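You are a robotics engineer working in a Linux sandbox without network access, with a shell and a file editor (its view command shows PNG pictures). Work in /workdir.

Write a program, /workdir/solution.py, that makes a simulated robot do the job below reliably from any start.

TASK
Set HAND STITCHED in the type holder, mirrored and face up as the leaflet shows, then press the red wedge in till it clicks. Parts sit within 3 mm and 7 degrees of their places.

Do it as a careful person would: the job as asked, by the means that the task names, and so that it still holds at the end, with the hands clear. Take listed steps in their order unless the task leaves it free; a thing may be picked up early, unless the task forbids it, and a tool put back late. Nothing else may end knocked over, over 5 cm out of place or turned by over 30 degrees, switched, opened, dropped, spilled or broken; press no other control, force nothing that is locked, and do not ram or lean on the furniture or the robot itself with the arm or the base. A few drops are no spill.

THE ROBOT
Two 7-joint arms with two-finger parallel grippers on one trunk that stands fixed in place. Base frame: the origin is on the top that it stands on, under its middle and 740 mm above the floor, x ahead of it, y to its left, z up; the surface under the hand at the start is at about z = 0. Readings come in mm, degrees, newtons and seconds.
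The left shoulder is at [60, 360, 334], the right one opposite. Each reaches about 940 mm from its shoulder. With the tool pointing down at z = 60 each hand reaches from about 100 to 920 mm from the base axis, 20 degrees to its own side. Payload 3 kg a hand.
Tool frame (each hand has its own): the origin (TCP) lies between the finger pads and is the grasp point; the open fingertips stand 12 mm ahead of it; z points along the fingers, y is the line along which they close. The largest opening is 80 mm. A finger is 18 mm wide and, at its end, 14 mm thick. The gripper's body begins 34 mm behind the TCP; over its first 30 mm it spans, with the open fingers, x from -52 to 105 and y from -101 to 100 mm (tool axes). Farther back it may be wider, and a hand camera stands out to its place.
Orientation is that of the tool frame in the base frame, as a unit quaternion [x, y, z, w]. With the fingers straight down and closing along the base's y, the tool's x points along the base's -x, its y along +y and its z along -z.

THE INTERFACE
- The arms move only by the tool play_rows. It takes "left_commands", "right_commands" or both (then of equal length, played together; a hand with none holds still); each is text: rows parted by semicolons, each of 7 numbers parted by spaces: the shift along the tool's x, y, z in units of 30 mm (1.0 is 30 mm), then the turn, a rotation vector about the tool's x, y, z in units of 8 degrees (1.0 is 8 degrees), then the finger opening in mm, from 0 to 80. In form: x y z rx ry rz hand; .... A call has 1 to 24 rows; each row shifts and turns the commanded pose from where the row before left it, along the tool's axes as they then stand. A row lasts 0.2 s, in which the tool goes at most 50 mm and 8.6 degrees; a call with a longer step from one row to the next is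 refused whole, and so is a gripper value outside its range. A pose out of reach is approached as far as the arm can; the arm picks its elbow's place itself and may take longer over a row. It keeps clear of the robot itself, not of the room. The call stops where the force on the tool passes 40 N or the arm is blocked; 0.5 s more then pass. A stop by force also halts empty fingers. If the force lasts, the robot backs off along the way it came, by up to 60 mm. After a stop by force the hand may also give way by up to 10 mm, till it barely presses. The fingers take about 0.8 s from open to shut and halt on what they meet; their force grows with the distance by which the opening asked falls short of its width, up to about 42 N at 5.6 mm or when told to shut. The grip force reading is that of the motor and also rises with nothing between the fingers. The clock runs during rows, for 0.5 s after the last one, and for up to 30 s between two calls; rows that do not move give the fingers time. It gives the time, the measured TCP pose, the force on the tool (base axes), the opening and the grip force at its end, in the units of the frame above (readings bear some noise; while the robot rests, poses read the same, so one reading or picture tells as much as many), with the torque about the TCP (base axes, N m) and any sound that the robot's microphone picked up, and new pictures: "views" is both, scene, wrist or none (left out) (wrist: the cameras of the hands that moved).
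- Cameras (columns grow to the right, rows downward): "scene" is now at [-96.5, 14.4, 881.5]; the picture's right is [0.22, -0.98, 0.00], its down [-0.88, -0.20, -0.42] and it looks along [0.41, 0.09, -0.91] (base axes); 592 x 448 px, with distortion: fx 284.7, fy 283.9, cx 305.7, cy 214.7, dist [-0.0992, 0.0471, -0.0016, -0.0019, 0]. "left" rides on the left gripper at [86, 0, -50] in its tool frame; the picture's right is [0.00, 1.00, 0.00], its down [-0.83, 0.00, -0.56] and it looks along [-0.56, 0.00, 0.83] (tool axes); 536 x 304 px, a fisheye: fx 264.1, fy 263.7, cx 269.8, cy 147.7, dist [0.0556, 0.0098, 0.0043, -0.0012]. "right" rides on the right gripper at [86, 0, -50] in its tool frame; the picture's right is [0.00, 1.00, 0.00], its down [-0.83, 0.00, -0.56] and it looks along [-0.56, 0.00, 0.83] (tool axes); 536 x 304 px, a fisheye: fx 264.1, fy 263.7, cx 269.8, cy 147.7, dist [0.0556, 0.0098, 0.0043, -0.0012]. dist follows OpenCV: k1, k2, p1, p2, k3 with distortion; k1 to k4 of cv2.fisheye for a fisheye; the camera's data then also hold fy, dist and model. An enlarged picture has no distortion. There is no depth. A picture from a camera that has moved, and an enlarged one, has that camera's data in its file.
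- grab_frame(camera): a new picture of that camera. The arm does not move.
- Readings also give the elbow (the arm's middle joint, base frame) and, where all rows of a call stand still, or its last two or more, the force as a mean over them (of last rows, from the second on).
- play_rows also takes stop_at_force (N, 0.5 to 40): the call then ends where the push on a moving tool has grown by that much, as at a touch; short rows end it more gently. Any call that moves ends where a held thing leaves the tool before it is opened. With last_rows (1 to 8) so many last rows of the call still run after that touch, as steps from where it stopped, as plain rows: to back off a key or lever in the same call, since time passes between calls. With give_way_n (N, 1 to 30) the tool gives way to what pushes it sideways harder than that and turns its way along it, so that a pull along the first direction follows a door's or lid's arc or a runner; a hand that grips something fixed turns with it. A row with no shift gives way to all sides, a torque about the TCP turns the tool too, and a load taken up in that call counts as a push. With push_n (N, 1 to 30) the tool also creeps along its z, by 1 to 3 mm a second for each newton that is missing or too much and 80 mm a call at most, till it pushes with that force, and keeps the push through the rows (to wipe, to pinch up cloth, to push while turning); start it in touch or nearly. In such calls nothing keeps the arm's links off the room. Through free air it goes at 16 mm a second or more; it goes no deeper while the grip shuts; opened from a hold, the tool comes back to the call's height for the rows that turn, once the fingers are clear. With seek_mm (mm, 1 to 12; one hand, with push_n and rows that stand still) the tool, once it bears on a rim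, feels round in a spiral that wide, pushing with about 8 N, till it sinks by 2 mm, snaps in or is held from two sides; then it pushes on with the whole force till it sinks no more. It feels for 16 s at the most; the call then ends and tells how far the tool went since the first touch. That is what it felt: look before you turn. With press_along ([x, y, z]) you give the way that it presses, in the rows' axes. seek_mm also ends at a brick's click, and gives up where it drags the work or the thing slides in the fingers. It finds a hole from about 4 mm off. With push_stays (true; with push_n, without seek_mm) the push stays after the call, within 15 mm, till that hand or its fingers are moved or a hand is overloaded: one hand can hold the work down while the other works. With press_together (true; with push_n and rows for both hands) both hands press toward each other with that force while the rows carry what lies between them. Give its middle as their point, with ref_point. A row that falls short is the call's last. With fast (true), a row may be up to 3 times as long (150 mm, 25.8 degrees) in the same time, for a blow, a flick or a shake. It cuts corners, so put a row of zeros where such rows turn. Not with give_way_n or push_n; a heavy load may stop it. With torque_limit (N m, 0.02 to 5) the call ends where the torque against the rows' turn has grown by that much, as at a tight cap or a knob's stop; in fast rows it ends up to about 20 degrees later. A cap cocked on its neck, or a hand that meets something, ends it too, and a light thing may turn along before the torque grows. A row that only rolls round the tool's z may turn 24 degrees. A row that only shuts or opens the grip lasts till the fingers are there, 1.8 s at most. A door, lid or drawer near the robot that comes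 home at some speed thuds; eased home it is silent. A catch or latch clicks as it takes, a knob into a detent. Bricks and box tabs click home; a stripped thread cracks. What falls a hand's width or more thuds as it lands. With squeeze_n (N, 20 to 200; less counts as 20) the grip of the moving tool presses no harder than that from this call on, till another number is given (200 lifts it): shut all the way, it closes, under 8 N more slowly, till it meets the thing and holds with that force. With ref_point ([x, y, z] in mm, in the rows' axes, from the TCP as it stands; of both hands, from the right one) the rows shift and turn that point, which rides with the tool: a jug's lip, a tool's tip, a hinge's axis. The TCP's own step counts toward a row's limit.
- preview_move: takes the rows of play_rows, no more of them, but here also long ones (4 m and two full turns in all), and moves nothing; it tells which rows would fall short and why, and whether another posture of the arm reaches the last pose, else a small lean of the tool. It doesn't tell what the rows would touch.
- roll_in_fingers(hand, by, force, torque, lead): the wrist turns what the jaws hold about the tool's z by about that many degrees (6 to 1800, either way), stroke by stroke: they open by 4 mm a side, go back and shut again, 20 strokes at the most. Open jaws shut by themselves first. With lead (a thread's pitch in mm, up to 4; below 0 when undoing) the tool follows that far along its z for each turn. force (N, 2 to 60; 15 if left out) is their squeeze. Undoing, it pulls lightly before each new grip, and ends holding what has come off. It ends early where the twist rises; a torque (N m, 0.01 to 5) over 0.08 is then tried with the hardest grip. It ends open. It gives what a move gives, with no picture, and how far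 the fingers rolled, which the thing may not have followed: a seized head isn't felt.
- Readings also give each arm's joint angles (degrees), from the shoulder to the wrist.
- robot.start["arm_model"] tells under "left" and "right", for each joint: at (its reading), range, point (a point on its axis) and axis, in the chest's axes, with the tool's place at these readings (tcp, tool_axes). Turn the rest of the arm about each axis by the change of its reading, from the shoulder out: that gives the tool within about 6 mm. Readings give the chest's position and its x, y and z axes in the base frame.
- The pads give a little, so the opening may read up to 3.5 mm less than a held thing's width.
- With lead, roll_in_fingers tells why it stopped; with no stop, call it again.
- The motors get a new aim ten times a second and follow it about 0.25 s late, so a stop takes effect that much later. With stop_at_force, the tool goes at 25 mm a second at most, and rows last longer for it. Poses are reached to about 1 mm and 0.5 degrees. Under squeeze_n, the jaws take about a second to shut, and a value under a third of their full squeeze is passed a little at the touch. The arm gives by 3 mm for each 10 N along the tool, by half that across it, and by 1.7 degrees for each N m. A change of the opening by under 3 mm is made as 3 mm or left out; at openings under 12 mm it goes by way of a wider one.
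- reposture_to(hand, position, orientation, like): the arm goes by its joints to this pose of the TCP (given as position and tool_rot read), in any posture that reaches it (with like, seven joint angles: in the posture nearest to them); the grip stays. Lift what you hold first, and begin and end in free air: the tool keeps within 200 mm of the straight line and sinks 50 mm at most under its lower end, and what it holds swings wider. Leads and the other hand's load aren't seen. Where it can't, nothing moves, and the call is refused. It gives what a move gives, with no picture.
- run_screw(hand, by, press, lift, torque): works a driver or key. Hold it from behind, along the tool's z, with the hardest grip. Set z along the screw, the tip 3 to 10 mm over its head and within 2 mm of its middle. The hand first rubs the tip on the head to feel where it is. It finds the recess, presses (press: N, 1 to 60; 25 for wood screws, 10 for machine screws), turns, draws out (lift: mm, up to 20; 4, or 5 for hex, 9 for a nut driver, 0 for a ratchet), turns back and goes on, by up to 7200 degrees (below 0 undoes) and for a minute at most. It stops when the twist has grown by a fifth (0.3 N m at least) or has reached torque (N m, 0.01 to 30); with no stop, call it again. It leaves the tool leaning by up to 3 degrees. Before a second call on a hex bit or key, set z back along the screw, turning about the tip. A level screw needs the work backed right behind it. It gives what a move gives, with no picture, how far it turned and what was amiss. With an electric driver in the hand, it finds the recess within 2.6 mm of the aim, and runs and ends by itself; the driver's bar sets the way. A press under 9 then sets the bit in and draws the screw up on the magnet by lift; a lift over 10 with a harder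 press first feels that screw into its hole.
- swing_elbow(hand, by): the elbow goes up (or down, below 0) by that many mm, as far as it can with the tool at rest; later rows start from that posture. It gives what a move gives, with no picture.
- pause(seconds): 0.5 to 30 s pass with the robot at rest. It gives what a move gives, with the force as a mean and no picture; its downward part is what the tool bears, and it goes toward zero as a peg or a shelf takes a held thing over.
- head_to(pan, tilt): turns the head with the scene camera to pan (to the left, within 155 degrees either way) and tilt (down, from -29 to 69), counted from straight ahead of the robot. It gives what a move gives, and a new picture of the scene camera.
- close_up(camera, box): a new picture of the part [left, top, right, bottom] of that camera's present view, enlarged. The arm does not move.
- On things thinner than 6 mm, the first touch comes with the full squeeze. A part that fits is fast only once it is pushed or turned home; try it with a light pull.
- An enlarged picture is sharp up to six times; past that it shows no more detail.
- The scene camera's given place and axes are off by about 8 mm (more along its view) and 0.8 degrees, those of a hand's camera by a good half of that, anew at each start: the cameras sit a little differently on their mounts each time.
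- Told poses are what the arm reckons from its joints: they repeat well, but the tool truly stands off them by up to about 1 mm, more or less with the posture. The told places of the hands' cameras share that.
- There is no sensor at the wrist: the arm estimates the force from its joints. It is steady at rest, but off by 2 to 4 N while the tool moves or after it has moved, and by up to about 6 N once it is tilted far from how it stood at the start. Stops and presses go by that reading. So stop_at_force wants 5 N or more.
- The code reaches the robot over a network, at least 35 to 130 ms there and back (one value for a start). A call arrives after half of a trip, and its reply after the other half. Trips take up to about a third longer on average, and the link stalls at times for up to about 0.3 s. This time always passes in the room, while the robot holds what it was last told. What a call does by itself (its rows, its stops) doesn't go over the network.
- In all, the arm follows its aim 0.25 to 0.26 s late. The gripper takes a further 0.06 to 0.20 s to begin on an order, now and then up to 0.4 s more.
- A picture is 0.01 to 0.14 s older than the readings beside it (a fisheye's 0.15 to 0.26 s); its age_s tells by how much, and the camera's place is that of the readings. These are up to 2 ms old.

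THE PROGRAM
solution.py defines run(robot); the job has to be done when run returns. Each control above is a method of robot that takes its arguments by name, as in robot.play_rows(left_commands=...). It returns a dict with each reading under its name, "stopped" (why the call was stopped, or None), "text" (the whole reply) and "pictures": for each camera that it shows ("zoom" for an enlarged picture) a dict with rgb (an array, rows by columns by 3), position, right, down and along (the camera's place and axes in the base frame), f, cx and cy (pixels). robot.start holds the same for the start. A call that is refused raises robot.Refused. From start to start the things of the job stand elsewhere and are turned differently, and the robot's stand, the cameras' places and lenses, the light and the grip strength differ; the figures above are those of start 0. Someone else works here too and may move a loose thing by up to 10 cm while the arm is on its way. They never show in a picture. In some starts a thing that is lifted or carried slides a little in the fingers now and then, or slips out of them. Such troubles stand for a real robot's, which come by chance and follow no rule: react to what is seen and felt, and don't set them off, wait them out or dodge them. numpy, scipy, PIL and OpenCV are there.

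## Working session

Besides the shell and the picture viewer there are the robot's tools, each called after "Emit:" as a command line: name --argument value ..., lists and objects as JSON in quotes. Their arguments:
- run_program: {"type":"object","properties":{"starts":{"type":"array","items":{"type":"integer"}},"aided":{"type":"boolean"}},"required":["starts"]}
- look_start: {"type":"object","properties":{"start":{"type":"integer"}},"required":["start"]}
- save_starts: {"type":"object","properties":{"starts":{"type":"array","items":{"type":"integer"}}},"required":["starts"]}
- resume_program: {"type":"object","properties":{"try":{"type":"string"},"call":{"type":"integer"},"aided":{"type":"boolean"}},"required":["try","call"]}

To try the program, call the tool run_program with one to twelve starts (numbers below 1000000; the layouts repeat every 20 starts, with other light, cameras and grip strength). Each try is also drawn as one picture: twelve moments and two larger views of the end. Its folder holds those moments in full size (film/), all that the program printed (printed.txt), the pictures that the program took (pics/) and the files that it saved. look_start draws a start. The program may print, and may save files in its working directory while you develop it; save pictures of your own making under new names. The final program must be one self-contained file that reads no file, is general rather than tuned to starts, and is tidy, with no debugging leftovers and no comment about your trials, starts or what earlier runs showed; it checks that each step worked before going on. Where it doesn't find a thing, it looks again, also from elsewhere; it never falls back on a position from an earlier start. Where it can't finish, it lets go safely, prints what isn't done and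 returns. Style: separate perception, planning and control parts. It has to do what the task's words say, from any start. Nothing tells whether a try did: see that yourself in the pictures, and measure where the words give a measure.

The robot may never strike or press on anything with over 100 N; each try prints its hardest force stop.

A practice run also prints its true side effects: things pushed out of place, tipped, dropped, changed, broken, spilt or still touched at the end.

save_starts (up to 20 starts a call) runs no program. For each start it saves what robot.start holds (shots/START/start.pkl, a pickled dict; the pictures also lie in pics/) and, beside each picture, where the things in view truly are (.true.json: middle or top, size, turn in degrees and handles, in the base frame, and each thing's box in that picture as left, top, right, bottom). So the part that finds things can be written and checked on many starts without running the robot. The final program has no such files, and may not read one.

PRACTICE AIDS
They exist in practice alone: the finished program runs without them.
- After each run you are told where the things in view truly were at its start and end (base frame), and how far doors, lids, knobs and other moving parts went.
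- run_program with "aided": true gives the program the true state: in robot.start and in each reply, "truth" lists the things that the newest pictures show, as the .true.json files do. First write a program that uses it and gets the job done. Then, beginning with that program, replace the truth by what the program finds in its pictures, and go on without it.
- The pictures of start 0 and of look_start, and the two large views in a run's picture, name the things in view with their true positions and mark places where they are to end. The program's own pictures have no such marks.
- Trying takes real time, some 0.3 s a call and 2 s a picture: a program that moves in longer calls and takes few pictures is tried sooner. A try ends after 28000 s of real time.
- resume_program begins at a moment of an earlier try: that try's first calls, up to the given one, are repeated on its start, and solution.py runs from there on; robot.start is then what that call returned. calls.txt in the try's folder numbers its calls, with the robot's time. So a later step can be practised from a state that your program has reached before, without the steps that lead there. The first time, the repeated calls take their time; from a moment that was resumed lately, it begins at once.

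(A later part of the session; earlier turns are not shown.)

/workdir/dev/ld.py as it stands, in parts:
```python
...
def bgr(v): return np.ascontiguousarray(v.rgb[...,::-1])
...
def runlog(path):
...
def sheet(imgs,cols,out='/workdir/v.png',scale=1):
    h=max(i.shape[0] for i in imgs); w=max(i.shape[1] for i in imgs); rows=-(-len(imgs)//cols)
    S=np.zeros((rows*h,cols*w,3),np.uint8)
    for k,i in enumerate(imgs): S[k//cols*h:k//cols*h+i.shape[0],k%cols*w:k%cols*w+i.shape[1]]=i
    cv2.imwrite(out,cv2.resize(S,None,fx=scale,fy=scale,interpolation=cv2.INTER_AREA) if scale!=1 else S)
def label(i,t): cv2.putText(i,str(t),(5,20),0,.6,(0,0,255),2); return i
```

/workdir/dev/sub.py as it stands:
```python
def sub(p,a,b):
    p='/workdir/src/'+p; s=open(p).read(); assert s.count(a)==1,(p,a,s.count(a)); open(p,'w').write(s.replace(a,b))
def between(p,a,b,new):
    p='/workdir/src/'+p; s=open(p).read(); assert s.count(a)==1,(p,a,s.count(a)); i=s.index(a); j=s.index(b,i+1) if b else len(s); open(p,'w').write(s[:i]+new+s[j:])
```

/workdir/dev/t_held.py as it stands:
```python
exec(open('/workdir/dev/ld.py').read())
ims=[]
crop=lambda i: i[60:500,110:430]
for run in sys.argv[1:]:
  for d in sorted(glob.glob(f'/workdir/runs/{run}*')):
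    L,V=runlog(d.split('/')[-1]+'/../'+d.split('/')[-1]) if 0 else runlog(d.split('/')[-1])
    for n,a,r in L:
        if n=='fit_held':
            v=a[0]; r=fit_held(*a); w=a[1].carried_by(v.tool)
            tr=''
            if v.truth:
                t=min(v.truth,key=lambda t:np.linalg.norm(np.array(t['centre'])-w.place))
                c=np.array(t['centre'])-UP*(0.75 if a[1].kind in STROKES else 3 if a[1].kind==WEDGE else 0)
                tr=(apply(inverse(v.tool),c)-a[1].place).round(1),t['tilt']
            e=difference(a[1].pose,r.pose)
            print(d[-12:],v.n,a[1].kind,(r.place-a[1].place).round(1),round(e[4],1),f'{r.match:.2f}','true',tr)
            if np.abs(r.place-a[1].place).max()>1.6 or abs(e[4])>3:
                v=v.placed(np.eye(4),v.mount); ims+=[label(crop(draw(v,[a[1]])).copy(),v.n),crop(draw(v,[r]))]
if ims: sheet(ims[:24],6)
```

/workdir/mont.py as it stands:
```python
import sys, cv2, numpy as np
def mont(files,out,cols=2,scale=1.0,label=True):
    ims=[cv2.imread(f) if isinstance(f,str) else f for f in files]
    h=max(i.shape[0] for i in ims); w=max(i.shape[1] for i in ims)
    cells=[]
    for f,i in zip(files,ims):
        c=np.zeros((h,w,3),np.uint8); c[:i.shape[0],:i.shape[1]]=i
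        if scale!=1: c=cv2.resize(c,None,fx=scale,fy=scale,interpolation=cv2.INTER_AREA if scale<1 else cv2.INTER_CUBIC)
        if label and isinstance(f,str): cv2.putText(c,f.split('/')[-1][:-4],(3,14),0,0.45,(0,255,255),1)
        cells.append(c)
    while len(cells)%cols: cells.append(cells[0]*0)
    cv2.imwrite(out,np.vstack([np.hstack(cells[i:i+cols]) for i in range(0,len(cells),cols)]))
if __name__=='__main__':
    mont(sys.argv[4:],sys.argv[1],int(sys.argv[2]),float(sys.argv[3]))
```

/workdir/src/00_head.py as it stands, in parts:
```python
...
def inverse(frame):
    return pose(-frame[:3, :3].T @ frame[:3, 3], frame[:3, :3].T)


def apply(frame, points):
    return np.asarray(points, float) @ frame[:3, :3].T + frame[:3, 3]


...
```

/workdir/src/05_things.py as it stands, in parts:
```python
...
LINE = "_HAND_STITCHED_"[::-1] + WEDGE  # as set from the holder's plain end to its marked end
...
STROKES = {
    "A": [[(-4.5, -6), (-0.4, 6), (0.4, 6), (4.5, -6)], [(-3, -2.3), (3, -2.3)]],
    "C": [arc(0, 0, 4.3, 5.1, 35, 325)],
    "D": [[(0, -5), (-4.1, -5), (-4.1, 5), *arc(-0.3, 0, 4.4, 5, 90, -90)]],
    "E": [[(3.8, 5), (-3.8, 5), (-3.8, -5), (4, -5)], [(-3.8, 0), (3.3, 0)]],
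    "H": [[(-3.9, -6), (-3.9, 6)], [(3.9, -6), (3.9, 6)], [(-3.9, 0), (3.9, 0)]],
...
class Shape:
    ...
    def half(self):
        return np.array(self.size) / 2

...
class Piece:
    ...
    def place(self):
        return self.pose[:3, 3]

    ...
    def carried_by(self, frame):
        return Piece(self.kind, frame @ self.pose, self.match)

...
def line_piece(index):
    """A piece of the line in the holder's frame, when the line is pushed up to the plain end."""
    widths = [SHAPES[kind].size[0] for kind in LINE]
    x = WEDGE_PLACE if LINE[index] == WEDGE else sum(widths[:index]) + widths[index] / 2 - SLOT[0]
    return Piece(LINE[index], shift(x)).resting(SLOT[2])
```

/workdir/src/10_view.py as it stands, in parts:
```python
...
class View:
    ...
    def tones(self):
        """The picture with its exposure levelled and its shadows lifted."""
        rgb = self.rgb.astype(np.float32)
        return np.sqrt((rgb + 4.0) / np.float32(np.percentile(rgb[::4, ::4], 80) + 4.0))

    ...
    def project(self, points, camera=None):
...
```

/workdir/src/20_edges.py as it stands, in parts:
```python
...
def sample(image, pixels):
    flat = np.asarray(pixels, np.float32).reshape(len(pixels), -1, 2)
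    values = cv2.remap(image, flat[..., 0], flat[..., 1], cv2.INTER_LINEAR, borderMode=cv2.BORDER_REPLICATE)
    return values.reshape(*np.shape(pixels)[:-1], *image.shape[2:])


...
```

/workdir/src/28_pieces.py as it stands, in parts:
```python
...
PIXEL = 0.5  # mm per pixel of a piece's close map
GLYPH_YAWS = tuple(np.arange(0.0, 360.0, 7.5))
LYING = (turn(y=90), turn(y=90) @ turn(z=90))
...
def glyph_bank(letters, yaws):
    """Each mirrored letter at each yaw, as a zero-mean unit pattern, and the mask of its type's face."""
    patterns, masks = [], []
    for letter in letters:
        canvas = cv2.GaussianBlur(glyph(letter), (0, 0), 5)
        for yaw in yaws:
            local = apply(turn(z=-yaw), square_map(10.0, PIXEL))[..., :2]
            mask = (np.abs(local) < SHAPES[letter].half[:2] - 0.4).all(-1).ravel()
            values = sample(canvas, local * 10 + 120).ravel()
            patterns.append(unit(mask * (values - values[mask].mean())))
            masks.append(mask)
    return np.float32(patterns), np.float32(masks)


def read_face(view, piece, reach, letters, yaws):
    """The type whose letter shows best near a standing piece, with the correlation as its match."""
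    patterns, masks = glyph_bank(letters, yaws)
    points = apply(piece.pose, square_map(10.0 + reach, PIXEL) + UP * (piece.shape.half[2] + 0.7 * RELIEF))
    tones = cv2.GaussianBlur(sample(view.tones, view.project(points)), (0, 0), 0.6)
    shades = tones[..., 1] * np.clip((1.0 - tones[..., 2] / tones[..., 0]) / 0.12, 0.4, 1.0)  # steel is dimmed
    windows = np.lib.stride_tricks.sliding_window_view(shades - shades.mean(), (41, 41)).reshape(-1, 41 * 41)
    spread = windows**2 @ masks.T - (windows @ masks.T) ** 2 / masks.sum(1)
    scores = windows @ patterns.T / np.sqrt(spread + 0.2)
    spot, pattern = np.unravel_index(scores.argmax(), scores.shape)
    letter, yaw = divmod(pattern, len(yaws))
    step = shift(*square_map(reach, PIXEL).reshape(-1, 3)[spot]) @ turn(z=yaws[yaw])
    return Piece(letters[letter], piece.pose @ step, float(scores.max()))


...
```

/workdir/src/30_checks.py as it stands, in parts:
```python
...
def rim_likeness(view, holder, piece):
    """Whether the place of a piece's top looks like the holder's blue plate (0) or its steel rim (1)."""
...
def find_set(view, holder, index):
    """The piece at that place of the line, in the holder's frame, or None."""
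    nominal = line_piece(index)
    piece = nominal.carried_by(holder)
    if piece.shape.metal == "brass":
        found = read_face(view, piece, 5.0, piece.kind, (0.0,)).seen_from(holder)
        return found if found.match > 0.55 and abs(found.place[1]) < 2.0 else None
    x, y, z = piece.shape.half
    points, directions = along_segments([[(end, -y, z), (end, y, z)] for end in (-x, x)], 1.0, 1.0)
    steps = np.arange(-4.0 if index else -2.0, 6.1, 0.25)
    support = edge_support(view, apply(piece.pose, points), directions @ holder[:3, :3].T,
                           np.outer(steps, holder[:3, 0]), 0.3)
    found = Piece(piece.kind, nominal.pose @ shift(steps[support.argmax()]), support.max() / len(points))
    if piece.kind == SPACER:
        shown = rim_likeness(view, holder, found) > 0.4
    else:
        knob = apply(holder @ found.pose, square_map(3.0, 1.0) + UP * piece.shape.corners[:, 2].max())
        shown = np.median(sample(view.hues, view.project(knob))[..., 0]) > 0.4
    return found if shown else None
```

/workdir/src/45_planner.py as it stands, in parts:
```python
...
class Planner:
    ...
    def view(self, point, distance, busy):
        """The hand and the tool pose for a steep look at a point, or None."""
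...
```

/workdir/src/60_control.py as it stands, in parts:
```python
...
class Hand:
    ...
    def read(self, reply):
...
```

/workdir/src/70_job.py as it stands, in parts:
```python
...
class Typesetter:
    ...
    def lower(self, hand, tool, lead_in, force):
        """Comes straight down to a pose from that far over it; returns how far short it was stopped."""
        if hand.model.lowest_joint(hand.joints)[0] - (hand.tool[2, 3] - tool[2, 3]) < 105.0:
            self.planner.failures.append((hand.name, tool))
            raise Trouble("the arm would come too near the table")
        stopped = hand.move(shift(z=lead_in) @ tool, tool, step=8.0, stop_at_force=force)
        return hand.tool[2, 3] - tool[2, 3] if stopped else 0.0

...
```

Emit:
run_program --starts '[14,0,2,3]' --aided true

```text
start 14: the program ran to its end; ended at 418 s after 287 calls; force stops 0; side effects: none; picture: runs/018_start14/film.png
truly, at the start (base frame, mm): type holder middle [300.0, 44.0, 13.0], turned -44.0 degrees; spacer block middle [295.0, -255.0, 15.0], turned -87.0 degrees; letter d type middle [272.0, 367.0, 17.0], turned -97.0 degrees; letter e type middle [345.0, -255.0, 17.0], turned -90.0 degrees; letter c type middle [348.0, -225.0, 17.0], turned 32.0 degrees; letter t type middle [295.0, -155.0, 17.0], turned -95.0 degrees; letter i type middle [345.0, -155.0, 17.0], turned -96.0 degrees; letter t type middle [265.0, 318.0, 17.0], turned -99.0 degrees; letter s type middle [245.0, -155.0, 17.0], turned -88.0 degrees; spacer block middle [322.0, 360.0, 15.0], turned -93.0 degrees; letter d type middle [357.0, 253.0, 17.0], turned -95.0 degrees; letter n type middle [258.0, 268.0, 17.0], turned 84.0 degrees; letter a type middle [307.0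, 261.0, 17.0], turned -93.0 degrees; letter h type middle [371.0, 352.0, 17.0], turned -93.0 degrees; spacer block middle [364.0, 303.0, 15.0], turned -10.0 degrees; type leaflet middle [583.0, 129.0, 133.0], turned -95.0 degrees
truly, at the end (base frame, mm): type holder middle [300.0, 44.0, 13.0], turned -44.0 degrees; spacer block middle [360.0, -15.0, 26.0], turned -44.0 degrees; letter d type middle [321.0, 24.0, 28.0], turned -44.0 degrees; letter e type middle [246.0, 96.0, 28.0], turned -44.0 degrees; letter h type middle [352.0, -6.0, 28.0], turned 136.0 degrees; letter c type middle [266.0, 76.0, 28.0], turned -44.0 degrees; letter t type middle [293.0, 51.0, 28.0], turned -44.0 degrees; letter i type middle [284.0, 59.0, 28.0], turned -44.0 degrees; letter t type middle [276.0, 67.0, 28.0], turned -44.0 degrees; letter s type middle [303.0, 41.0, 28.0], turned -44.0 degrees; spacer block middle [312.0, 32.0, 26.0], turned -44.0 degrees; letter d type middle [236.0, 106.0, 28.0], turned -44.0 degrees; letter n type middle [331.0, 14.0, 28.0], turned 136.0 degrees; letter a type middle [341.0, 4.0, 28.0], turned -44.0 degrees; letter h type middle [256.0, 86.0, 28.0], turned -44.0 degrees; spacer block middle [227.0, 114.0, 26.0], turned -44.0 degrees
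The line is set and the wedge has clicked in.

start 0: the program ran to its end; ended at 605 s after 383 calls; force stops 0; side effects: none; picture: runs/018_start0/film.png
truly, at the start (base frame, mm): type holder middle [320.0, -8.0, 13.0], turned -1.0 degrees; spacer block middle [295.0, -255.0, 15.0], turned -87.0 degrees; letter d type middle [230.0, 363.0, 17.0], turned -84.0 degrees; letter e type middle [345.0, -255.0, 17.0], turned -90.0 degrees; letter h type middle [245.0, -255.0, 17.0], turned 92.0 degrees; letter c type middle [326.0, -219.0, 17.0], turned -61.0 degrees; letter t type middle [295.0, -155.0, 17.0], turned -95.0 degrees; letter i type middle [345.0, -155.0, 17.0], turned -96.0 degrees; letter t type middle [233.0, 313.0, 17.0], turned -86.0 degrees; letter s type middle [245.0, -155.0, 17.0], turned -88.0 degrees; spacer block middle [279.0, 367.0, 15.0], turned -80.0 degrees; letter d type middle [337.0, 271.0, 17.0], turned -82.0 degrees; letter n type middle [237.0, 263.0, 17.0], turned 97.0 degrees; letter a type middle [287.0, 267.0, 17.0], turned -80.0 degrees; letter h type middle [329.0, 370.0, 17.0], turned -80.0 degrees; spacer block middle [333.0, 321.0, 15.0], turned 3.0 degrees
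truly, at the end (base frame, mm): type holder middle [320.0, -8.0, 13.0], turned -1.0 degrees; spacer block middle [218.0, -7.0, 26.0], turned 179.0 degrees; letter d type middle [231.0, -7.0, 28.0], turned -1.0 degrees; letter e type middle [245.0, -7.0, 28.0], turned -1.0 degrees; letter h type middle [259.0, -8.0, 28.0], turned -1.0 degrees; letter c type middle [273.0, -7.0, 28.0], turned -1.0 degrees; letter t type middle [287.0, -8.0, 28.0], turned -1.0 degrees; letter i type middle [298.0, -8.0, 28.0], turned 179.0 degrees; letter t type middle [310.0, -8.0, 28.0], turned -1.0 degrees; letter s type middle [324.0, -8.0, 28.0], turned -1.0 degrees; spacer block middle [337.0, -8.0, 26.0], turned -1.0 degrees; letter d type middle [337.0, 271.0, 17.0], turned -82.0 degrees; letter n type middle [237.0, 263.0, 17.0], turned 97.0 degrees; letter a type middle [287.0, 267.0, 17.0], turned -80.0 degrees; letter h type middle [329.0, 370.0, 17.0], turned -80.0 degrees; spacer block middle [333.0, 321.0, 15.0], turned 3.0 degrees
Not done: a type is not where it was.

start 2: the program ran to its end; ended at 759 s after 449 calls; force stops 0; side effects: none; picture: runs/018_start2/film.png
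truly, at the start (base frame, mm): type holder middle [278.0, 81.0, 13.0], turned -174.0 degrees; spacer block middle [295.0, -268.0, 15.0], turned -86.0 degrees; letter d type middle [243.0, 345.0, 17.0], turned -97.0 degrees; letter e type middle [345.0, -267.0, 17.0], turned -89.0 degrees; letter h type middle [245.0, -269.0, 17.0], turned 93.0 degrees; letter c type middle [344.0, -217.0, 17.0], turned -84.0 degrees; letter t type middle [292.0, -168.0, 17.0], turned -94.0 degrees; letter i type middle [349.0, -186.0, 17.0], turned -122.0 degrees; letter t type middle [235.0, 296.0, 17.0], turned -99.0 degrees; letter s type middle [242.0, -169.0, 17.0], turned -86.0 degrees; spacer block middle [292.0, 337.0, 15.0], turned -93.0 degrees; letter d type middle [327.0, 231.0, 17.0], turned -95.0 degrees; letter n type middle [228.0, 246.0, 17.0], turned 84.0 degrees; letter a type middle [277.0, 239.0, 17.0], turned -93.0 degrees; letter h type middle [342.0, 330.0, 17.0], turned -93.0 degrees; spacer block middle [334.0, 280.0, 15.0], turned -10.0 degrees
truly, at the end (base frame, mm): type holder middle [278.0, 81.0, 13.0], turned -174.0 degrees; spacer block middle [295.0, -268.0, 15.0], turned -86.0 degrees; letter d type middle [243.0, 345.0, 17.0], turned -97.0 degrees; letter e type middle [345.0, -267.0, 17.0], turned -89.0 degrees; letter h type middle [245.0, -269.0, 17.0], turned 93.0 degrees; letter c type middle [344.0, -217.0, 17.0], turned -84.0 degrees; letter t type middle [292.0, -168.0, 17.0], turned -94.0 degrees; letter i type middle [349.0, -186.0, 17.0], turned -122.0 degrees; letter t type middle [235.0, 296.0, 17.0], turned -99.0 degrees; letter s type middle [242.0, -169.0, 17.0], turned -86.0 degrees; spacer block middle [291.0, 338.0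, 15.0], turned -91.0 degrees; letter d type middle [367.0, 91.0, 28.0], turned -173.0 degrees; letter n type middle [228.0, 246.0, 17.0], turned 84.0 degrees; letter a type middle [277.0, 239.0, 17.0], turned -93.0 degrees; letter h type middle [342.0, 330.0, 17.0], turned -93.0 degrees; spacer block middle [379.0, 93.0, 26.0], turned 7.0 degrees
Not done: a spacer does not go into the slot.

start 3: the program ran to its end; ended at 561 s after 357 calls; force stops 0; side effects: none; picture: runs/018_start3/film.png
truly, at the start (base frame, mm): type holder middle [316.0, 93.0, 13.0], turned 6.0 degrees; spacer block middle [297.0, -269.0, 15.0], turned -80.0 degrees; letter d type middle [255.0, 378.0, 17.0], turned -88.0 degrees; letter e type middle [366.0, -273.0, 17.0], turned 168.0 degrees; letter h type middle [247.0, -276.0, 17.0], turned 100.0 degrees; letter c type middle [321.0, -219.0, 17.0], turned 163.0 degrees; letter t type middle [283.0, -170.0, 17.0], turned -87.0 degrees; letter t type middle [255.0, 328.0, 17.0], turned -90.0 degrees; letter s type middle [363.0, -240.0, 17.0], turned -23.0 degrees; spacer block middle [305.0, 377.0, 15.0], turned -84.0 degrees; letter d type middle [354.0, 277.0, 17.0], turned -86.0 degrees; letter n type middle [254.0, 278.0, 17.0], turned 93.0 degrees; letter a type middle [304.0, 277.0, 17.0], turned -84.0 degrees; letter h type middle [355.0, 377.0, 17.0], turned -84.0 degrees; spacer block middle [355.0, 327.0, 15.0], turned -1.0 degrees; locking wedge middle [241.0, -226.0, 19.0], turned 92.0 degrees
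truly, at the end (base frame, mm): type holder middle [316.0, 93.0, 13.0], turned 6.0 degrees; spacer block middle [297.0, -269.0, 15.0], turned -80.0 degrees; letter d type middle [255.0, 378.0, 17.0], turned -88.0 degrees; letter e type middle [241.0, 86.0, 28.0], turned 5.0 degrees; letter h type middle [255.0, 87.0, 28.0], turned 5.0 degrees; letter c type middle [269.0, 88.0, 28.0], turned 5.0 degrees; letter t type middle [283.0, 90.0, 28.0], turned 5.0 degrees; letter i type middle [294.0, 91.0, 28.0], turned 6.0 degrees; letter t type middle [290.0, 180.0, 12.0], turned -120.0 degrees; letter s type middle [363.0, -240.0, 17.0], turned -23.0 degrees; spacer block middle [215.0, 83.0, 26.0], turned 5.0 degrees; letter d type middle [227.0, 84.0, 28.0], turned 5.0 degrees; letter n type middle [254.0, 278.0, 17.0], turned 93.0 degrees; letter a type middle [304.0, 277.0, 17.0], turned -84.0 degrees; letter h type middle [355.0, 377.0, 17.0], turned -84.0 degrees; spacer block middle [355.0, 327.0, 15.0], turned -1.0 degrees
Not done: the type T is not where it was.
```

```bash
cd /workdir && cat > dev/sum.sh <<'E'
#!/bin/sh
# summary of runs: plans (short), troubles, stops
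for d in /workdir/runs/$1*; do echo "== $d $(cat $d/printed.txt | tail -1)"; grep -E "${2:-TROUBLE|stopped|Error|PLAN.*False|None \(.*s\)$}" $d/out.txt | sed -E 's/z\[[^]]*\]//g; s/err \[[^]]*\]//; s/  +/ /g; s/stopped in row/STOP/; s/the force on the tool changed.*/guard/' | cut -c1-${3:-200}; done
E
chmod +x dev/sum.sh; dev/sum.sh 018
```

```text
== /workdir/runs/018_start0 Not done: a type is not where it was.
 83.2 #58 PLAN 1 Carry(4.15 right <D [230. 361.9 15.8] h-83.5 m0.92> [[230.1 360.4 26.3] h-173.5 l-0.0] -> [[270. 160. 21.5] h156.5 l-0.0] False) (0.7s)
 227.2 #141 move left [[293.9 -8. 39.7] h-1.1 l-0.0] 2 12.0 F [-0.7 -0.3 0.1] gap 15.0 q [ 74 20 -13 147 20 14 42] STOP 7 (left hand): guard
 252.0 #158 PLAN 7 Carry(2.20 right <T [233.8 312.3 15.8] h-86.0 m0.92> [[233.8 312.3 26.5] h-176.0 l-0.0] -> [[310. 160. 21.5] h-176.0 l-0.0] False) (0.8s)
 273.7 #168 TROUBLE a piece slipped out of the fingers
 343.6 #210 TROUBLE a piece slipped out of the fingers
 481.6 #296 PLAN 10 Carry(0.85 left <? [337.5 270.1 15.8] h-81.6 m0.79> [[351.4 272.1 24.5] h8.4 l45.0] -> [[335.8 157.7 25.1] h158.4 l-35.0] False) (0.3s)
 490.5 #301 find_again v76 <? [337.5 270.1 15.8] h-81.6 m0.79> => None (0.2s)
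 490.5 #301 TROUBLE a type is not where it was
 532.4 #334 PLAN 10 Carry(0.85 left <? [337.5 269.8 15.8] h-81.5 m0.78> [[351.4 271.8 24.5] h8.5 l45.0] -> [[335.8 157.7 25.1] h158.5 l-35.0] False) (0.3s)
 544.4 #339 find_again v86 <? [337.5 269.8 15.8] h-81.5 m0.78> => None (0.2s)
 544.4 #339 TROUBLE a type is not where it was
 588.0 #372 PLAN 10 Carry(0.85 left <? [337.5 269.9 15.8] h-81.6 m0.78> [[351.4 271.9 24.5] h8.4 l45.0] -> [[335.8 157.7 25.1] h158.4 l-35.0] False) (0.3s)
 600.1 #377 find_again v96 <? [337.5 269.9 15.8] h-81.6 m0.78> => None (0.2s)
 600.1 #377 TROUBLE a type is not where it was
== /workdir/runs/018_start14 The line is set and the wedge has clicked in.
 400.8 #274 move left [[372.2 -24.9 57. ] h-43.6 l-0.0] 2 6.0 F [-0.8 0.9 0.5] gap 0.0 q [ 76 24 -22 136 24 22 -10] STOP 6 (left hand): guard
== /workdir/runs/018_start2 Not done: a spacer does not go into the slot.
 103.5 #71 find_set v20 1 nominal -89.0 => None (0.0s)
 103.5 #71 TROUBLE the type D is not in its place
 133.4 #95 find_set v26 0 nominal -101.5 => None (0.0s)
 209.2 #140 move right [[376.1 91.4 41.2] h-173.8 l-0.0] 2 12.0 F [-0.9 -0.2 1.4] gap 15.3 q [ 34 29 19 126 -20 28 -118] STOP 5 (right hand): guard
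 213.2 #145 move right [[376. 91.6 41.2] h-173.6 l-0.0] 2 12.0 F [ 0.1 -0.1 1.3] gap 15.3 q [ 34 29 20 125 -20 29 -117] STOP 5 (right hand): guard
 217.1 #150 move right [[376. 91.8 41.2] h-173.7 l-0.0] 2 12.0 F [-1.4 0.1 1.9] gap 15.3 q [ 33 29 20 126 -21 28 -117] STOP 5 (right hand): guard
 218.3 #151 TROUBLE a spacer does not go into the slot
 255.5 #179 find_set v48 0 nominal -101.5 => None (0.0s)
 382.7 #237 move right [[375.7 91.6 40.6] h-173.6 l-0.1] 2 12.0 F [-0.1 -0.5 1.5] gap 15.3 q [ 34 29 19 125 -20 28 -118] STOP 5 (right hand): guard
 386.7 #242 move right [[375.4 91.8 40.6] h-173.6 l-0.1] 2 12.0 F [-1.8 0.3 0.2] gap 15.3 q [ 34 29 20 125 -20 28 -118] STOP 5 (right hand): guard
 390.7 #247 move right [[375.7 91.4 40.6] h-173.7 l-0.1] 2 12.0 F [-1. -0.7 0.9] gap 15.3 q [ 34 29 20 126 -21 28 -116] STOP 5 (right hand): guard
 391.9 #248 TROUBLE a spacer does not go into the slot
 428.9 #276 find_set v73 0 nominal -101.5 => None (0.0s)
 554.6 #333 move right [[375.1 91.6 40.9] h-173.7 l0.0] 2 12.0 F [ 0. -0.1 0.5] gap 15.0 q [ 35 29 19 126 -19 28 -118] STOP 5 (right hand): guard
 558.5 #338 move right [[375.2 91.7 40.9] h-173.6 l0.0] 2 12.0 F [ 0.5 -0.5 0.4] gap 15.3 q [ 34 29 19 126 -20 28 -117] STOP 5 (right hand): guard
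 562.5 #343 move right [[375.4 91.5 40.9] h-173.5 l0.0] 2 12.0 F [-0.7 -0.8 1.4] gap 15.3 q [ 34 29 20 126 -20 28 -117] STOP 5 (right hand): guard
 563.6 #344 TROUBLE a spacer does not go into the slot
 602.7 #372 find_set v98 0 nominal -101.5 => None (0.0s)
 734.6 #429 move right [[374.5 91.6 41.2] h-173.8 l0.1] 2 12.0 F [-0.6 -2.1 2.2] gap 15.0 q [ 35 29 19 126 -20 28 -118] STOP 4 (right hand): guard
 738.5 #434 move right [[374.4 91.4 41.2] h-173.6 l0.1] 2 12.0 F [-1. -0.2 1.6] gap 15.0 q [ 35 29 19 126 -20 28 -117] STOP 4 (right hand): guard
 742.4 #439 move right [[374.4 91.6 41.2] h-173.6 l0.1] 2 12.0 F [-1. -1.3 2.3] gap 15.3 q [ 34 29 20 126 -20 28 -117] STOP 5 (right hand): guard
 743.6 #440 TROUBLE a spacer does not go into the slot
== /workdir/runs/018_start3 Not done: the type T is not where it was.
 93.2 #63 TROUBLE a piece slipped out of the fingers
 164.8 #112 PLAN 2 Carry(2.29 left <E [ 365.9 -272.6 15.7] h168.0 m0.88> [[ 365.9 -272.6 26.5] h-102.0 l-0.0] -> [[390. -60. 21.5] h-102.0 l-0.0] False) (0.7s)
 278.9 #179 find_again v45 <T [ 283.7 -170.3 15.8] h-87.3 m0.91> => None (0.0s)
 278.9 #179 TROUBLE the type T is not where it was
 357.6 #228 find_set v58 5 nominal -33.0 => None (0.0s)
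 357.6 #228 TROUBLE the type T is not in its place
 401.9 #261 PLAN 6 Carry(2.13 left <I [ 254.7 -194. 15.8] h174.5 m0.93> [[ 254.7 -194. 26.5] h-95.5 l-0.0] -> [[410. -60. 21.5] h-125.5 l-0.0] False) (0.8s)
 420.7 #269 TROUBLE a piece slipped out of the fingers
 465.2 #302 PLAN 6 Carry(2.13 left <I [ 254. -195.3 15.8] h-8.2 m0.91> [[ 254. -195.3 26.5] h-98.2 l-0.0] -> [[410. -60. 21.5] h-128.2 l-0.0] False) (0.8s)
 523.4 #335 PLAN 7 Carry(2.80 right <T [254.5 326.8 15.8] h-90.2 m0.90> [[254.5 325.4 26.3] h179.8 l-0.0] -> [[290. 180. 21.5] h149.8 l-0.0] False) (0.8s)
 555.4 #354 find_again v86 <T [290. 180.2 10.8] h-119.6 m0.78> => None (0.0s)
 555.4 #354 TROUBLE the type T is not where it was
```

View /workdir/runs/018_start14/film.png

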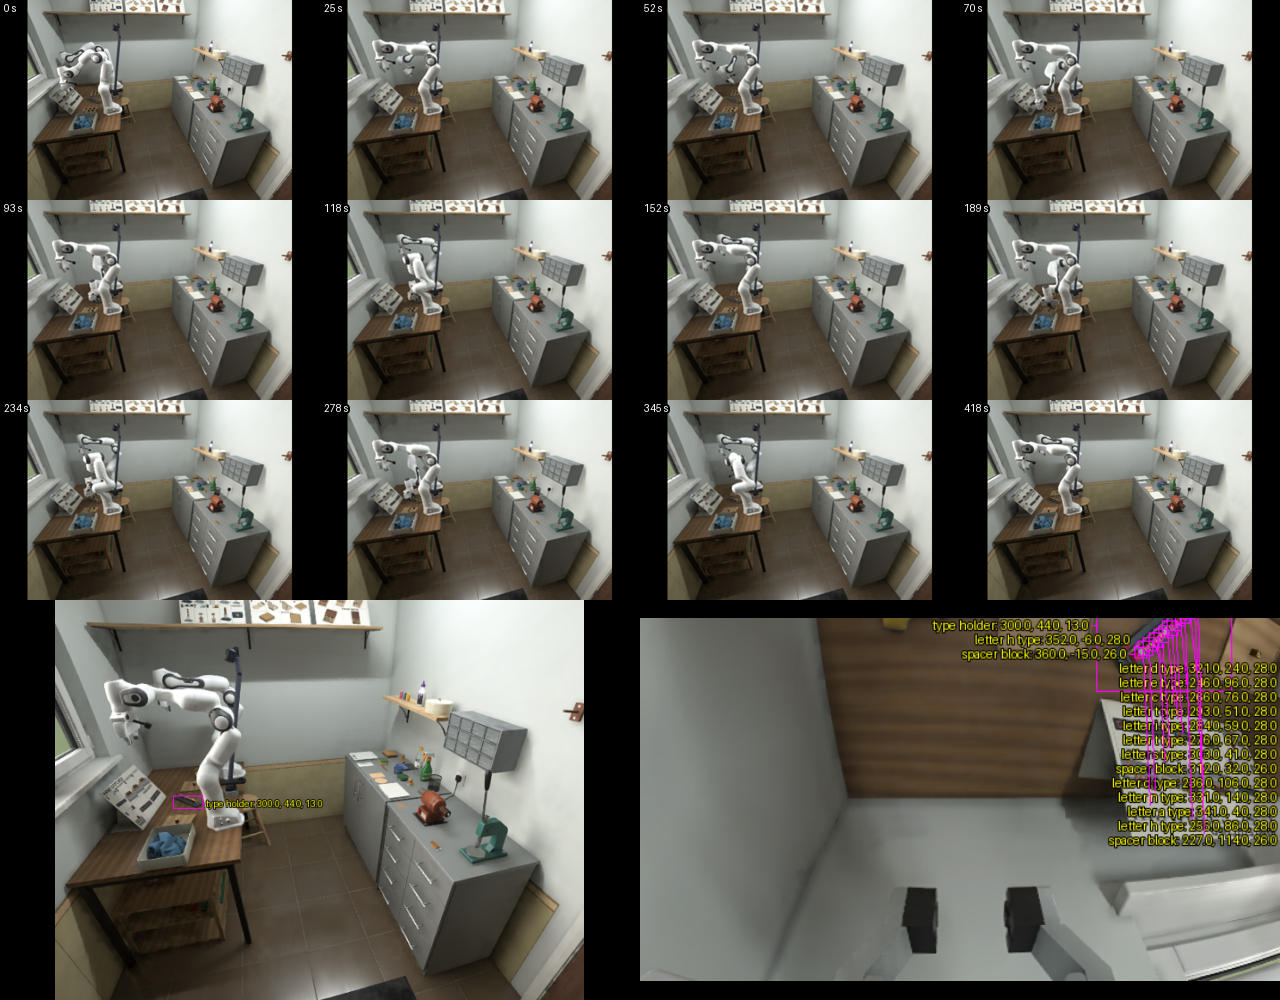

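```bash
cd /workdir && cat > dev/show.py <<'E'
# python dev/show.py cols scale run:n,n run:n ...
exec(open('/workdir/dev/ld.py').read())
ims=[]
for arg in sys.argv[3:]:
    run,ns=arg.split(':'); L,V=runlog(run)
    for n in map(int,ns.split(',')): ims.append(label(bgr(V[n]),f'{run[4:]} v{n}'))
sheet(ims,int(sys.argv[1]),scale=float(sys.argv[2]))
E
python dev/show.py 4 0.85 018_start2:20,26 018_start0:74,76 018_start3:45,58,85,86; grep -E 'find_pieces' runs/018_start0/out.txt | sed -E 's/z\[[^]]*\]//g; s/  +/ /g' | cut -c1-420 | sed -n '1,2p;11,16p'
```

```text
 42.3 #37 find_pieces v11 => (<L [ 295. -205.1 15.8] h-86.1 m0.91>, <E [ 344.8 -254.9 15.8] h-90.3 m0.90>, <C [ 326. -219.1 15.8] h-61.7 m0.87>, <H [ 245.4 -254.9 15.8] h-88.9 m0.92>, <T [ 295.1 -155.4 15.7] h-95.3 m0.90>, <I [ 344.9 -155.4 15.8] h-95.8 m0.90>, <S [ 245.4 -155.4 15.8] h-87.8 m0.88>, <# [ 245.4 -205.2 16. ] h84.1 m0.97>, <_ [ 295. -254.9 15. ] h92.3 m0.92>) (3.2s)
 53.8 #42 find_pieces v12 => (<? [329.7 370. 15.8] h-79.8 m0.77>, <? [337.5 269.9 15.8] h-81.5 m0.79>, <N [237.6 262.6 15.8] h97.0 m0.88>, <T [233.8 312.3 15.8] h-86.0 m0.92>, <A [287.2 266.4 15.8] h-79.3 m0.86>, <P [283.6 316.1 15.8] h-90.0 m0.92>, <D [230. 361.9 15.8] h-83.5 m0.92>, <_ [332.8 319.9 15. ] h3.3 m0.89>, <_ [279.6 365.6 15. ] h98.6 m0.72>) (4.3s)
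 578.0 #367 find_pieces v94 => (<L [ 294.8 -205. 15.8] h-86.4 m0.90>, <# [ 245.1 -205.1 16. ] h84.0 m0.97>) (1.7s)
 588.0 #372 find_pieces v95 => (<? [329.7 370. 15.8] h-79.6 m0.76>, <N [237.7 262.6 15.8] h-82.9 m0.88>, <A [287.3 266.4 15.8] h-79.5 m0.86>, <P [283.5 316. 15.8] h-90.1 m0.91>, <? [337.5 269.9 15.8] h-81.6 m0.78>, <_ [332.8 319.9 15. ] h3.3 m0.88>) (4.2s)
```

View /workdir/v.png

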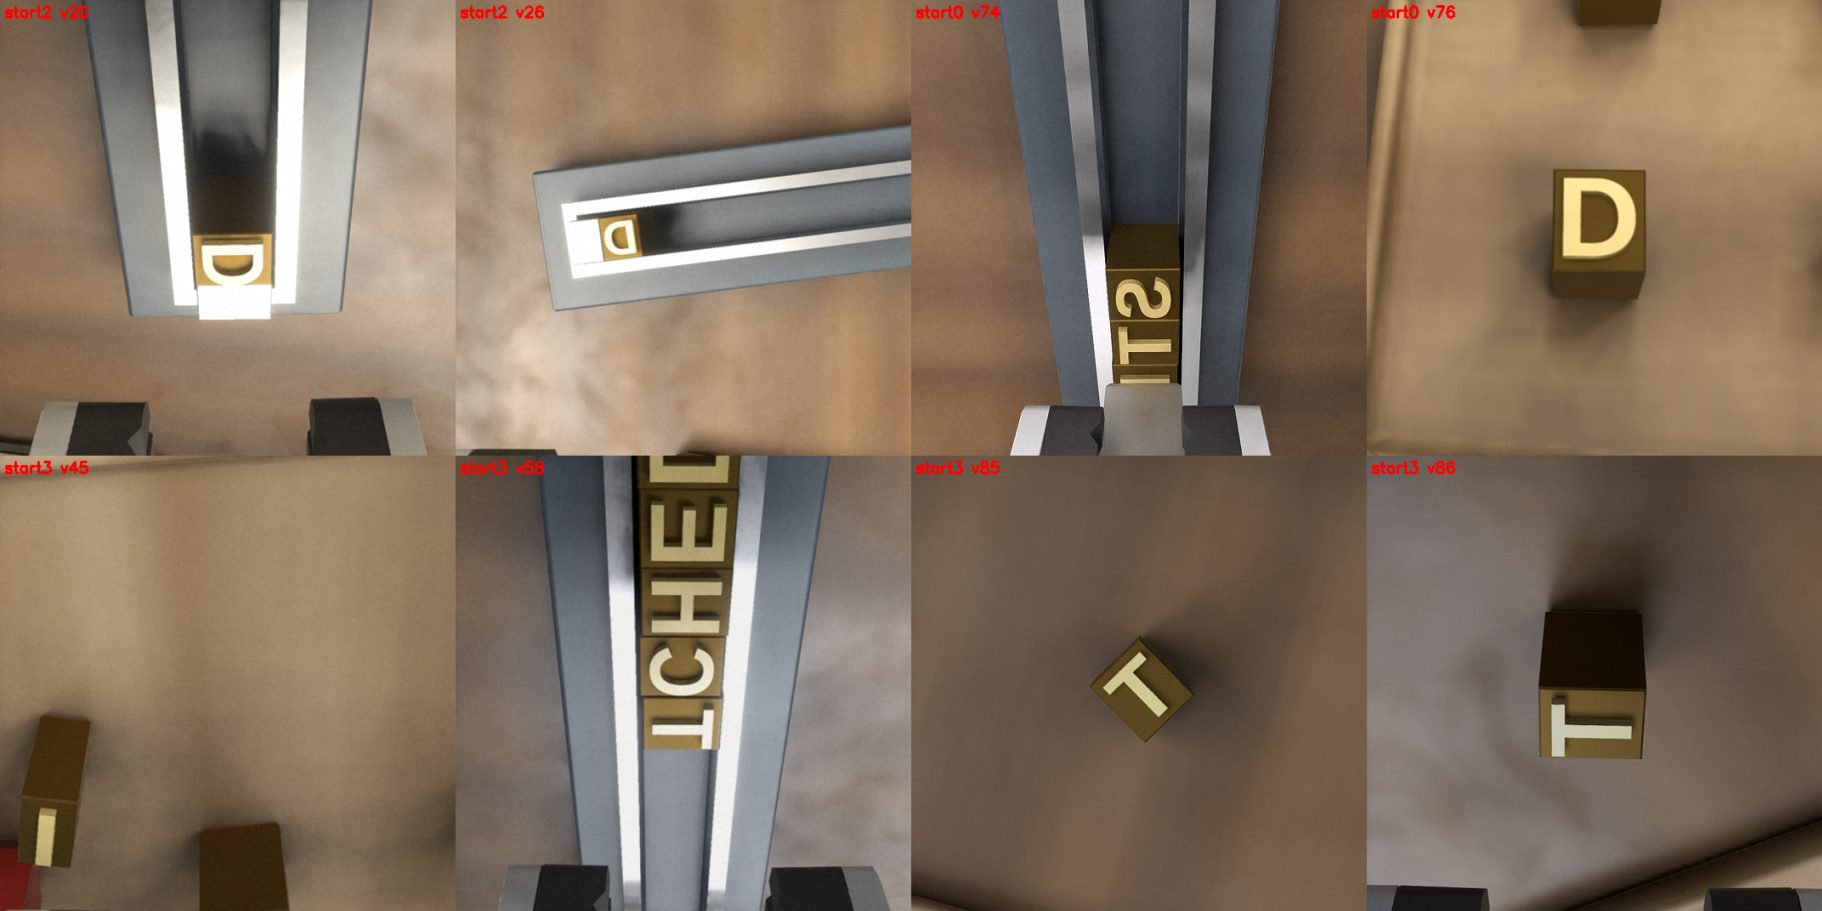

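```bash
cd /workdir && python - <<'E'
exec(open('/workdir/dev/sub.py').read())
sub('28_pieces.py','''    tones = cv2.GaussianBlur(sample(view.tones, view.project(points)), (0, 0), 0.6)
    shades = tones[..., 1] * np.clip((1.0 - tones[..., 2] / tones[..., 0]) / 0.12, 0.4, 1.0)  # steel is dimmed
''','''    shades = cv2.GaussianBlur(sample(view.tones, view.project(points))[..., 1], (0, 0), 0.6)
''')
sub('28_pieces.py','SHAPES[letter].half[:2] - 0.4)','SHAPES[letter].half[:2] - FACE_MARGIN)')
sub('28_pieces.py','GLYPH_YAWS =','FACE_MARGIN = (1.2, 0.8)  # left out round a face, where other things may show\nGLYPH_YAWS =')
sub('30_checks.py','''                           np.outer(steps, holder[:3, 0]), 0.3)
''','''                           np.outer(steps, holder[:3, 0]), 0.3) / len(points) - 0.015 * steps**2
''')
sub('30_checks.py','support.max() / len(points))','support.max())')
sub('30_checks.py','rim_likeness(view, holder, found) > 0.4','rim_likeness(view, holder, nominal) > 0.4')
E
cat > dev/t_set.py <<'E'
exec(open('/workdir/dev/ld.py').read())
def runs(pats): return [d.split('/')[-1] for p in pats for d in sorted(glob.glob(f'/workdir/runs/{p}*'))]
def tname(k): return {'_':'spacer block','#':'locking wedge'}.get(k,f'letter {k.lower()} type')
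def tr(v,k,place,tol): 
    c=[t for t in v.truth or [] if t['name']==tname(k) and np.linalg.norm((np.array(t['centre'])-place)[:2])<tol and abs(t['centre'][2]-place[2])<5]
    return c[0] if c else None
if __name__=='__main__':
  logs={r:runlog(r)[0] for r in runs(sys.argv[1:])}
  for M in [FACE_MARGIN,(0.4,0.4),(0.8,0.4)]:
    FACE_MARGIN=M; glyph_bank.cache_clear()
    pos,neg,sp,sn,ag,err=[],[],[],[],[],[]
    for run,L in logs.items():
      for n,a,r in L:
        v=a[0]
        if n=='find_set':
            k=LINE[a[2]]; p=line_piece(a[2]).carried_by(a[1]); t=tr(v,k,p.place,5)
            if k in STROKES: (pos if t else neg).append((round(read_face(v,p,5.,k,(0.,)).match,2),run[4:],v.n,k))
            elif k=='_':
                (sp if t else sn).append((round(float(rim_likeness(v,a[1],line_piece(a[2]))),2),run[4:],v.n))
                f=find_set(*a[:3])
                if t and f: err.append(round(float(f.place[0]-apply(inverse(a[1]),t['centre'])[0]),1))
        if n=='find_again' and a[1].kind in STROKES and tr(v,a[1].kind,a[1].place,5): ag.append((round(read_face(v,a[1],6.,a[1].kind,(-7.5,0.,7.5)).match,2),run[4:],v.n))
    print(M,'\npos',len(pos),sorted(pos)[:5],'\nneg',sorted(neg)[-5:],'\nagain',sorted(ag)[:4])
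  print('spacer',sorted(sp)[:5],sorted(sn)[-5:],err)
E
python dev/t_set.py 017 018; cat dev/t_pc.py
```

```text
(1.2, 0.8) 
pos 147 [(0.65, 'start3', 57, 'C'), (0.73, 'start2', 20, 'D'), (0.8, 'start0', 37, 'C'), (0.82, 'start0', 43, 'H'), (0.84, 'start0', 23, 'D')] 
neg [(0.23, 'start0', 37, 'C'), (0.29, 'start14', 26, 'E'), (0.32, 'start0', 9, 'D'), (0.35, 'start14', 9, 'D'), (0.41, 'start14', 72, 'N')] 
again [(0.83, 'start3', 41), (0.88, 'start14', 29), (0.88, 'start14', 38), (0.89, 'start0', 53)]
(0.4, 0.4) 
pos 147 [(0.46, 'start3', 57, 'C'), (0.62, 'start2', 20, 'D'), (0.63, 'start14', 77, 'D'), (0.65, 'start14', 59, 'D'), (0.67, 'start0', 37, 'C')] 
neg [(0.24, 'start0', 49, 'C'), (0.25, 'start0', 37, 'C'), (0.39, 'start0', 9, 'D'), (0.44, 'start14', 72, 'N'), (0.45, 'start14', 9, 'D')] 
again [(0.76, 'start14', 17), (0.8, 'start14', 75), (0.81, 'start14', 29), (0.81, 'start14', 38)]
(0.8, 0.4) 
pos 147 [(0.52, 'start3', 57, 'C'), (0.67, 'start2', 20, 'D'), (0.72, 'start0', 37, 'C'), (0.73, 'start0', 43, 'H'), (0.74, 'start0', 31, 'H')] 
neg [(0.25, 'start0', 49, 'C'), (0.26, 'start0', 37, 'C'), (0.39, 'start0', 9, 'D'), (0.45, 'start14', 9, 'D'), (0.45, 'start14', 72, 'N')] 
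again [(0.82, 'start3', 41), (0.83, 'start14', 17), (0.84, 'start14', 38), (0.85, 'start14', 29)]
spacer [(0.25, 'start2', 73), (0.3, 'start2', 48), (0.31, 'start2', 26), (0.31, 'start2', 98), (0.36, 'start2', 19)] [(-0.45, 'start14', 9), (-0.23, 'start0', 9)] [-0.0, -0.6, 0.5, 0.2, -1.4, -1.5, -1.4, -1.1, -1.8, -1.9, -1.5, -0.4, -0.7, 0.6, 0.9, -0.4, 1.0, -0.5, 0.4, -0.9, -1.3, -1.1, -1.1, -0.9, 0.2, 0.4, -0.3, -0.9, -1.1, 0.5, -0.3, -0.0, -0.8, -0.3, -0.9, -0.4]
exec(open('dev/ld.py').read())
ims=[];t0=time.time();n=0
for s in (40,48,52):
    L,T=load(f'runs/013_start{s}/log.pkl')
    for tg,h,v in L:
        if tg not in sys.argv[1].split(','): continue
        c=v.on_level(v.size/2,14); ps=find_pieces(v,c,100 if tg=='tray' else 40,lambda p:5.0); n+=len(ps)
        ims.append(draw(v,ps)); out=''
        for p in ps:
            t=min(T,key=lambda t:np.linalg.norm(np.array(t['centre'])-p.place)); d=p.place-t['centre']
            if np.linalg.norm(d)<8: out+=f" {p.kind}/{t['name'][7]} {d[0]:.1f},{d[1]:.1f},{wrap((heading(p.pose)-t['yaw'])*SYMMETRY.get(p.kind,1))/SYMMETRY.get(p.kind,1):.0f}"
        print(s,h,out)
print(time.time()-t0,n)
mont(ims[:20],'m0.png',3 if len(ims)<10 else 5,1 if len(ims)<10 else .6)
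```

```bash
cd /workdir && python dev/t_held.py 018 | awk '{print}' | sed 's/array//; s/  */ /g' | cut -c8-110
```

```text
tart0 14 _ [-0.7 0.1 1.3] 0.6 0.87 true (([-0.4, -0.1, 0.2]), 0)
tart0 20 D [-0.1 0. 0.1] 0.7 0.83 true (([-0. , -0.3, 0. ]), 0)
tart0 24 E [-1.3 0. 0.9] 1.4 0.80 true (([ 0.6, 0.3, -0.5]), 1)
tart0 28 H [0.7 0. 0.4] -0.5 0.77 true (([0.4, 0. , 0.4]), 0)
tart0 32 C [0. 0.1 0.8] 1.1 0.74 true (([1.6, 0.7, 0. ]), 0)
tart0 36 T [-0.8 0.1 3.3] 0.4 0.82 true (([1. , 0.4, 2.6]), 1)
tart0 40 I [ 1.6 0.1 -0.6] -0.6 0.77 true (([-0.4, -0.1, -0.2]), 0)
tart0 65 T [ 0.7 0. -0.3] 1.0 0.84 true (([ 0. , -0.3, -0. ]), 0)
tart0 69 S [-0.8 0.1 0.8] 1.2 0.79 true (([ 0.1, 0.3, -0.2]), 0)
tart0 73 _ [-0.8 -0. 0.8] -0.4 0.76 true (([-0.2, -0.2, 0.2]), 1)
art14 14 _ [-0.5 -0.1 0.3] -0.7 0.90 true (([ 0.7, 0.3, -0.4]), 0)
art14 18 D [ 0.7 -0.1 -0. ] 0.4 0.82 true (([ 1.9, 0.1, -0. ]), 1)
art14 22 E [-1. 0.1 0.9] 1.5 0.80 true (([-0.3, -0.3, 0.4]), 0)
art14 26 H [-0.4 -0.1 -0.5] -0.4 0.81 true (([ 0.4, 0.4, -0.4]), 0)
art14 30 C [ 0.3 0.1 -0.3] 1.1 0.79 true (([-0.3, 0.4, -0.3]), 0)
art14 34 T [ 2.3 -0.2 -1.2] -2.8 0.80 true (([1. , 1.1, 0.1]), 0)
art14 38 I [-0.8 0.1 1.1] 1.6 0.85 true (([ 0.9, -0.1, -0.7]), 0)
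art14 42 T [-0.3 0.2 1. ] 1.6 0.86 true (([ 0.2, -0.4, 0. ]), 0)
art14 46 S [-0.6 0.1 0.9] 1.6 0.79 true (([ 0. , -0.2, -0.5]), 0)
art14 50 _ [ 2.1 0.1 -2. ] 3.2 0.86 true (([-0.3, 0.3, -0.1]), 0)
art14 54 D [ 1.2 -0.1 -0.5] -0.0 0.81 true (([ 1.7, 0.1, -0.4]), 0)
art14 58 N [ 0.8 -0.1 -0.3] -0.4 0.79 true (([ 2.1, 0.3, -0.8]), 0)
art14 62 A [ 1. -0.2 -0.1] -1.4 0.80 true (([1.7, 0.7, 0.2]), 0)
art14 66 H [-0.5 0.1 0.8] -1.2 0.85 true (([ 0.2, -0.3, -0.1]), 0)
art14 70 _ [-1.2 0.1 1.1] 0.5 0.92 true (([-0.6, 0.2, 0.3]), 0)
art14 74 # [-1.5 0.1 1.5] 0.0 0.96 true (([17.7, -0.7, 40. ]), 0)
tart2 14 _ [-1.4 0. 1.1] -0.9 0.90 true (([ 0.3, -0.5, 0.2]), 0)
tart2 18 D [1.1 0. 0.2] -0.2 0.77 true (([ 0.7, 0.2, -0.9]), 0)
tart2 37 _ [-1.4 0. 1. ] -0.6 0.88 true (([-0.5, -0.3, -0.3]), 0)
tart2 39 _ [-2.2 0.2 1.1] 0.7 0.84 true (([-0.9, -0.8, -0.6]), 2)
tart2 41 _ [-2.2 0.2 0.8] -3.2 0.89 true (([-0.9, 0.4, -0.1]), 2)
tart2 62 _ [-0.8 0.1 0.9] -0.6 0.89 true (([ 0.1, -0.8, -0.2]), 0)
tart2 64 _ [-1.1 0.2 0.6] -2.8 0.89 true (([-0.6, -0.4, -0.6]), 2)
tart2 66 _ [-1.2 0.2 0.6] -2.8 0.89 true (([-0.6, -0.7, -0.9]), 2)
tart2 87 _ [-0.8 -0.1 0.6] -0.5 0.81 true (([-0.6, -0.4, -0.4]), 0)
tart2 89 _ [-1.2 0.2 0.5] -2.0 0.84 true (([-0.5, -0.3, -0.3]), 2)
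tart2 91 _ [-1.3 0.2 0.2] -3.6 0.91 true (([-1.5, -0.9, -1. ]), 3)
tart2 112 _ [-1.7 0. 0.8] -0.4 0.87 true (([-0.6, -0.3, -0.1]), 0)
tart2 114 _ [-1.8 0.1 0.7] -1.0 0.89 true (([-1.3, -0.7, -0.2]), 1)
tart2 116 _ [-1.8 0. 0.7] -1.0 0.89 true (([-0.6, -0.5, -0.1]), 0)
tart3 14 _ [-1.6 -0.1 1.1] -0.8 0.90 true (([-1.1, -0.2, 0.6]), 0)
tart3 28 D [ 0.1 -0.1 -0.1] 0.6 0.84 true (([-0.3, -0. , 0.1]), 0)
tart3 34 E [ 0.8 -0.1 0.1] 0.7 0.78 true (([ 0.6, -0.4, -0.2]), 1)
tart3 38 H [-0.3 0.1 -0.6] 0.4 0.79 true (([-0.9, 0.2, -1. ]), 0)
tart3 42 C [1. 0. 0.9] -5.8 0.75 true (([ 0.4, -0.5, -0.4]), 0)
tart3 56 T [0.1 0. 0.1] 1.0 0.84 true (([1.2, 0.3, 0.1]), 0)
tart3 81 I [-0.2 -0. -0.1] -0.2 0.83 true (([0.1, 0. , 0.2]), 0)
```

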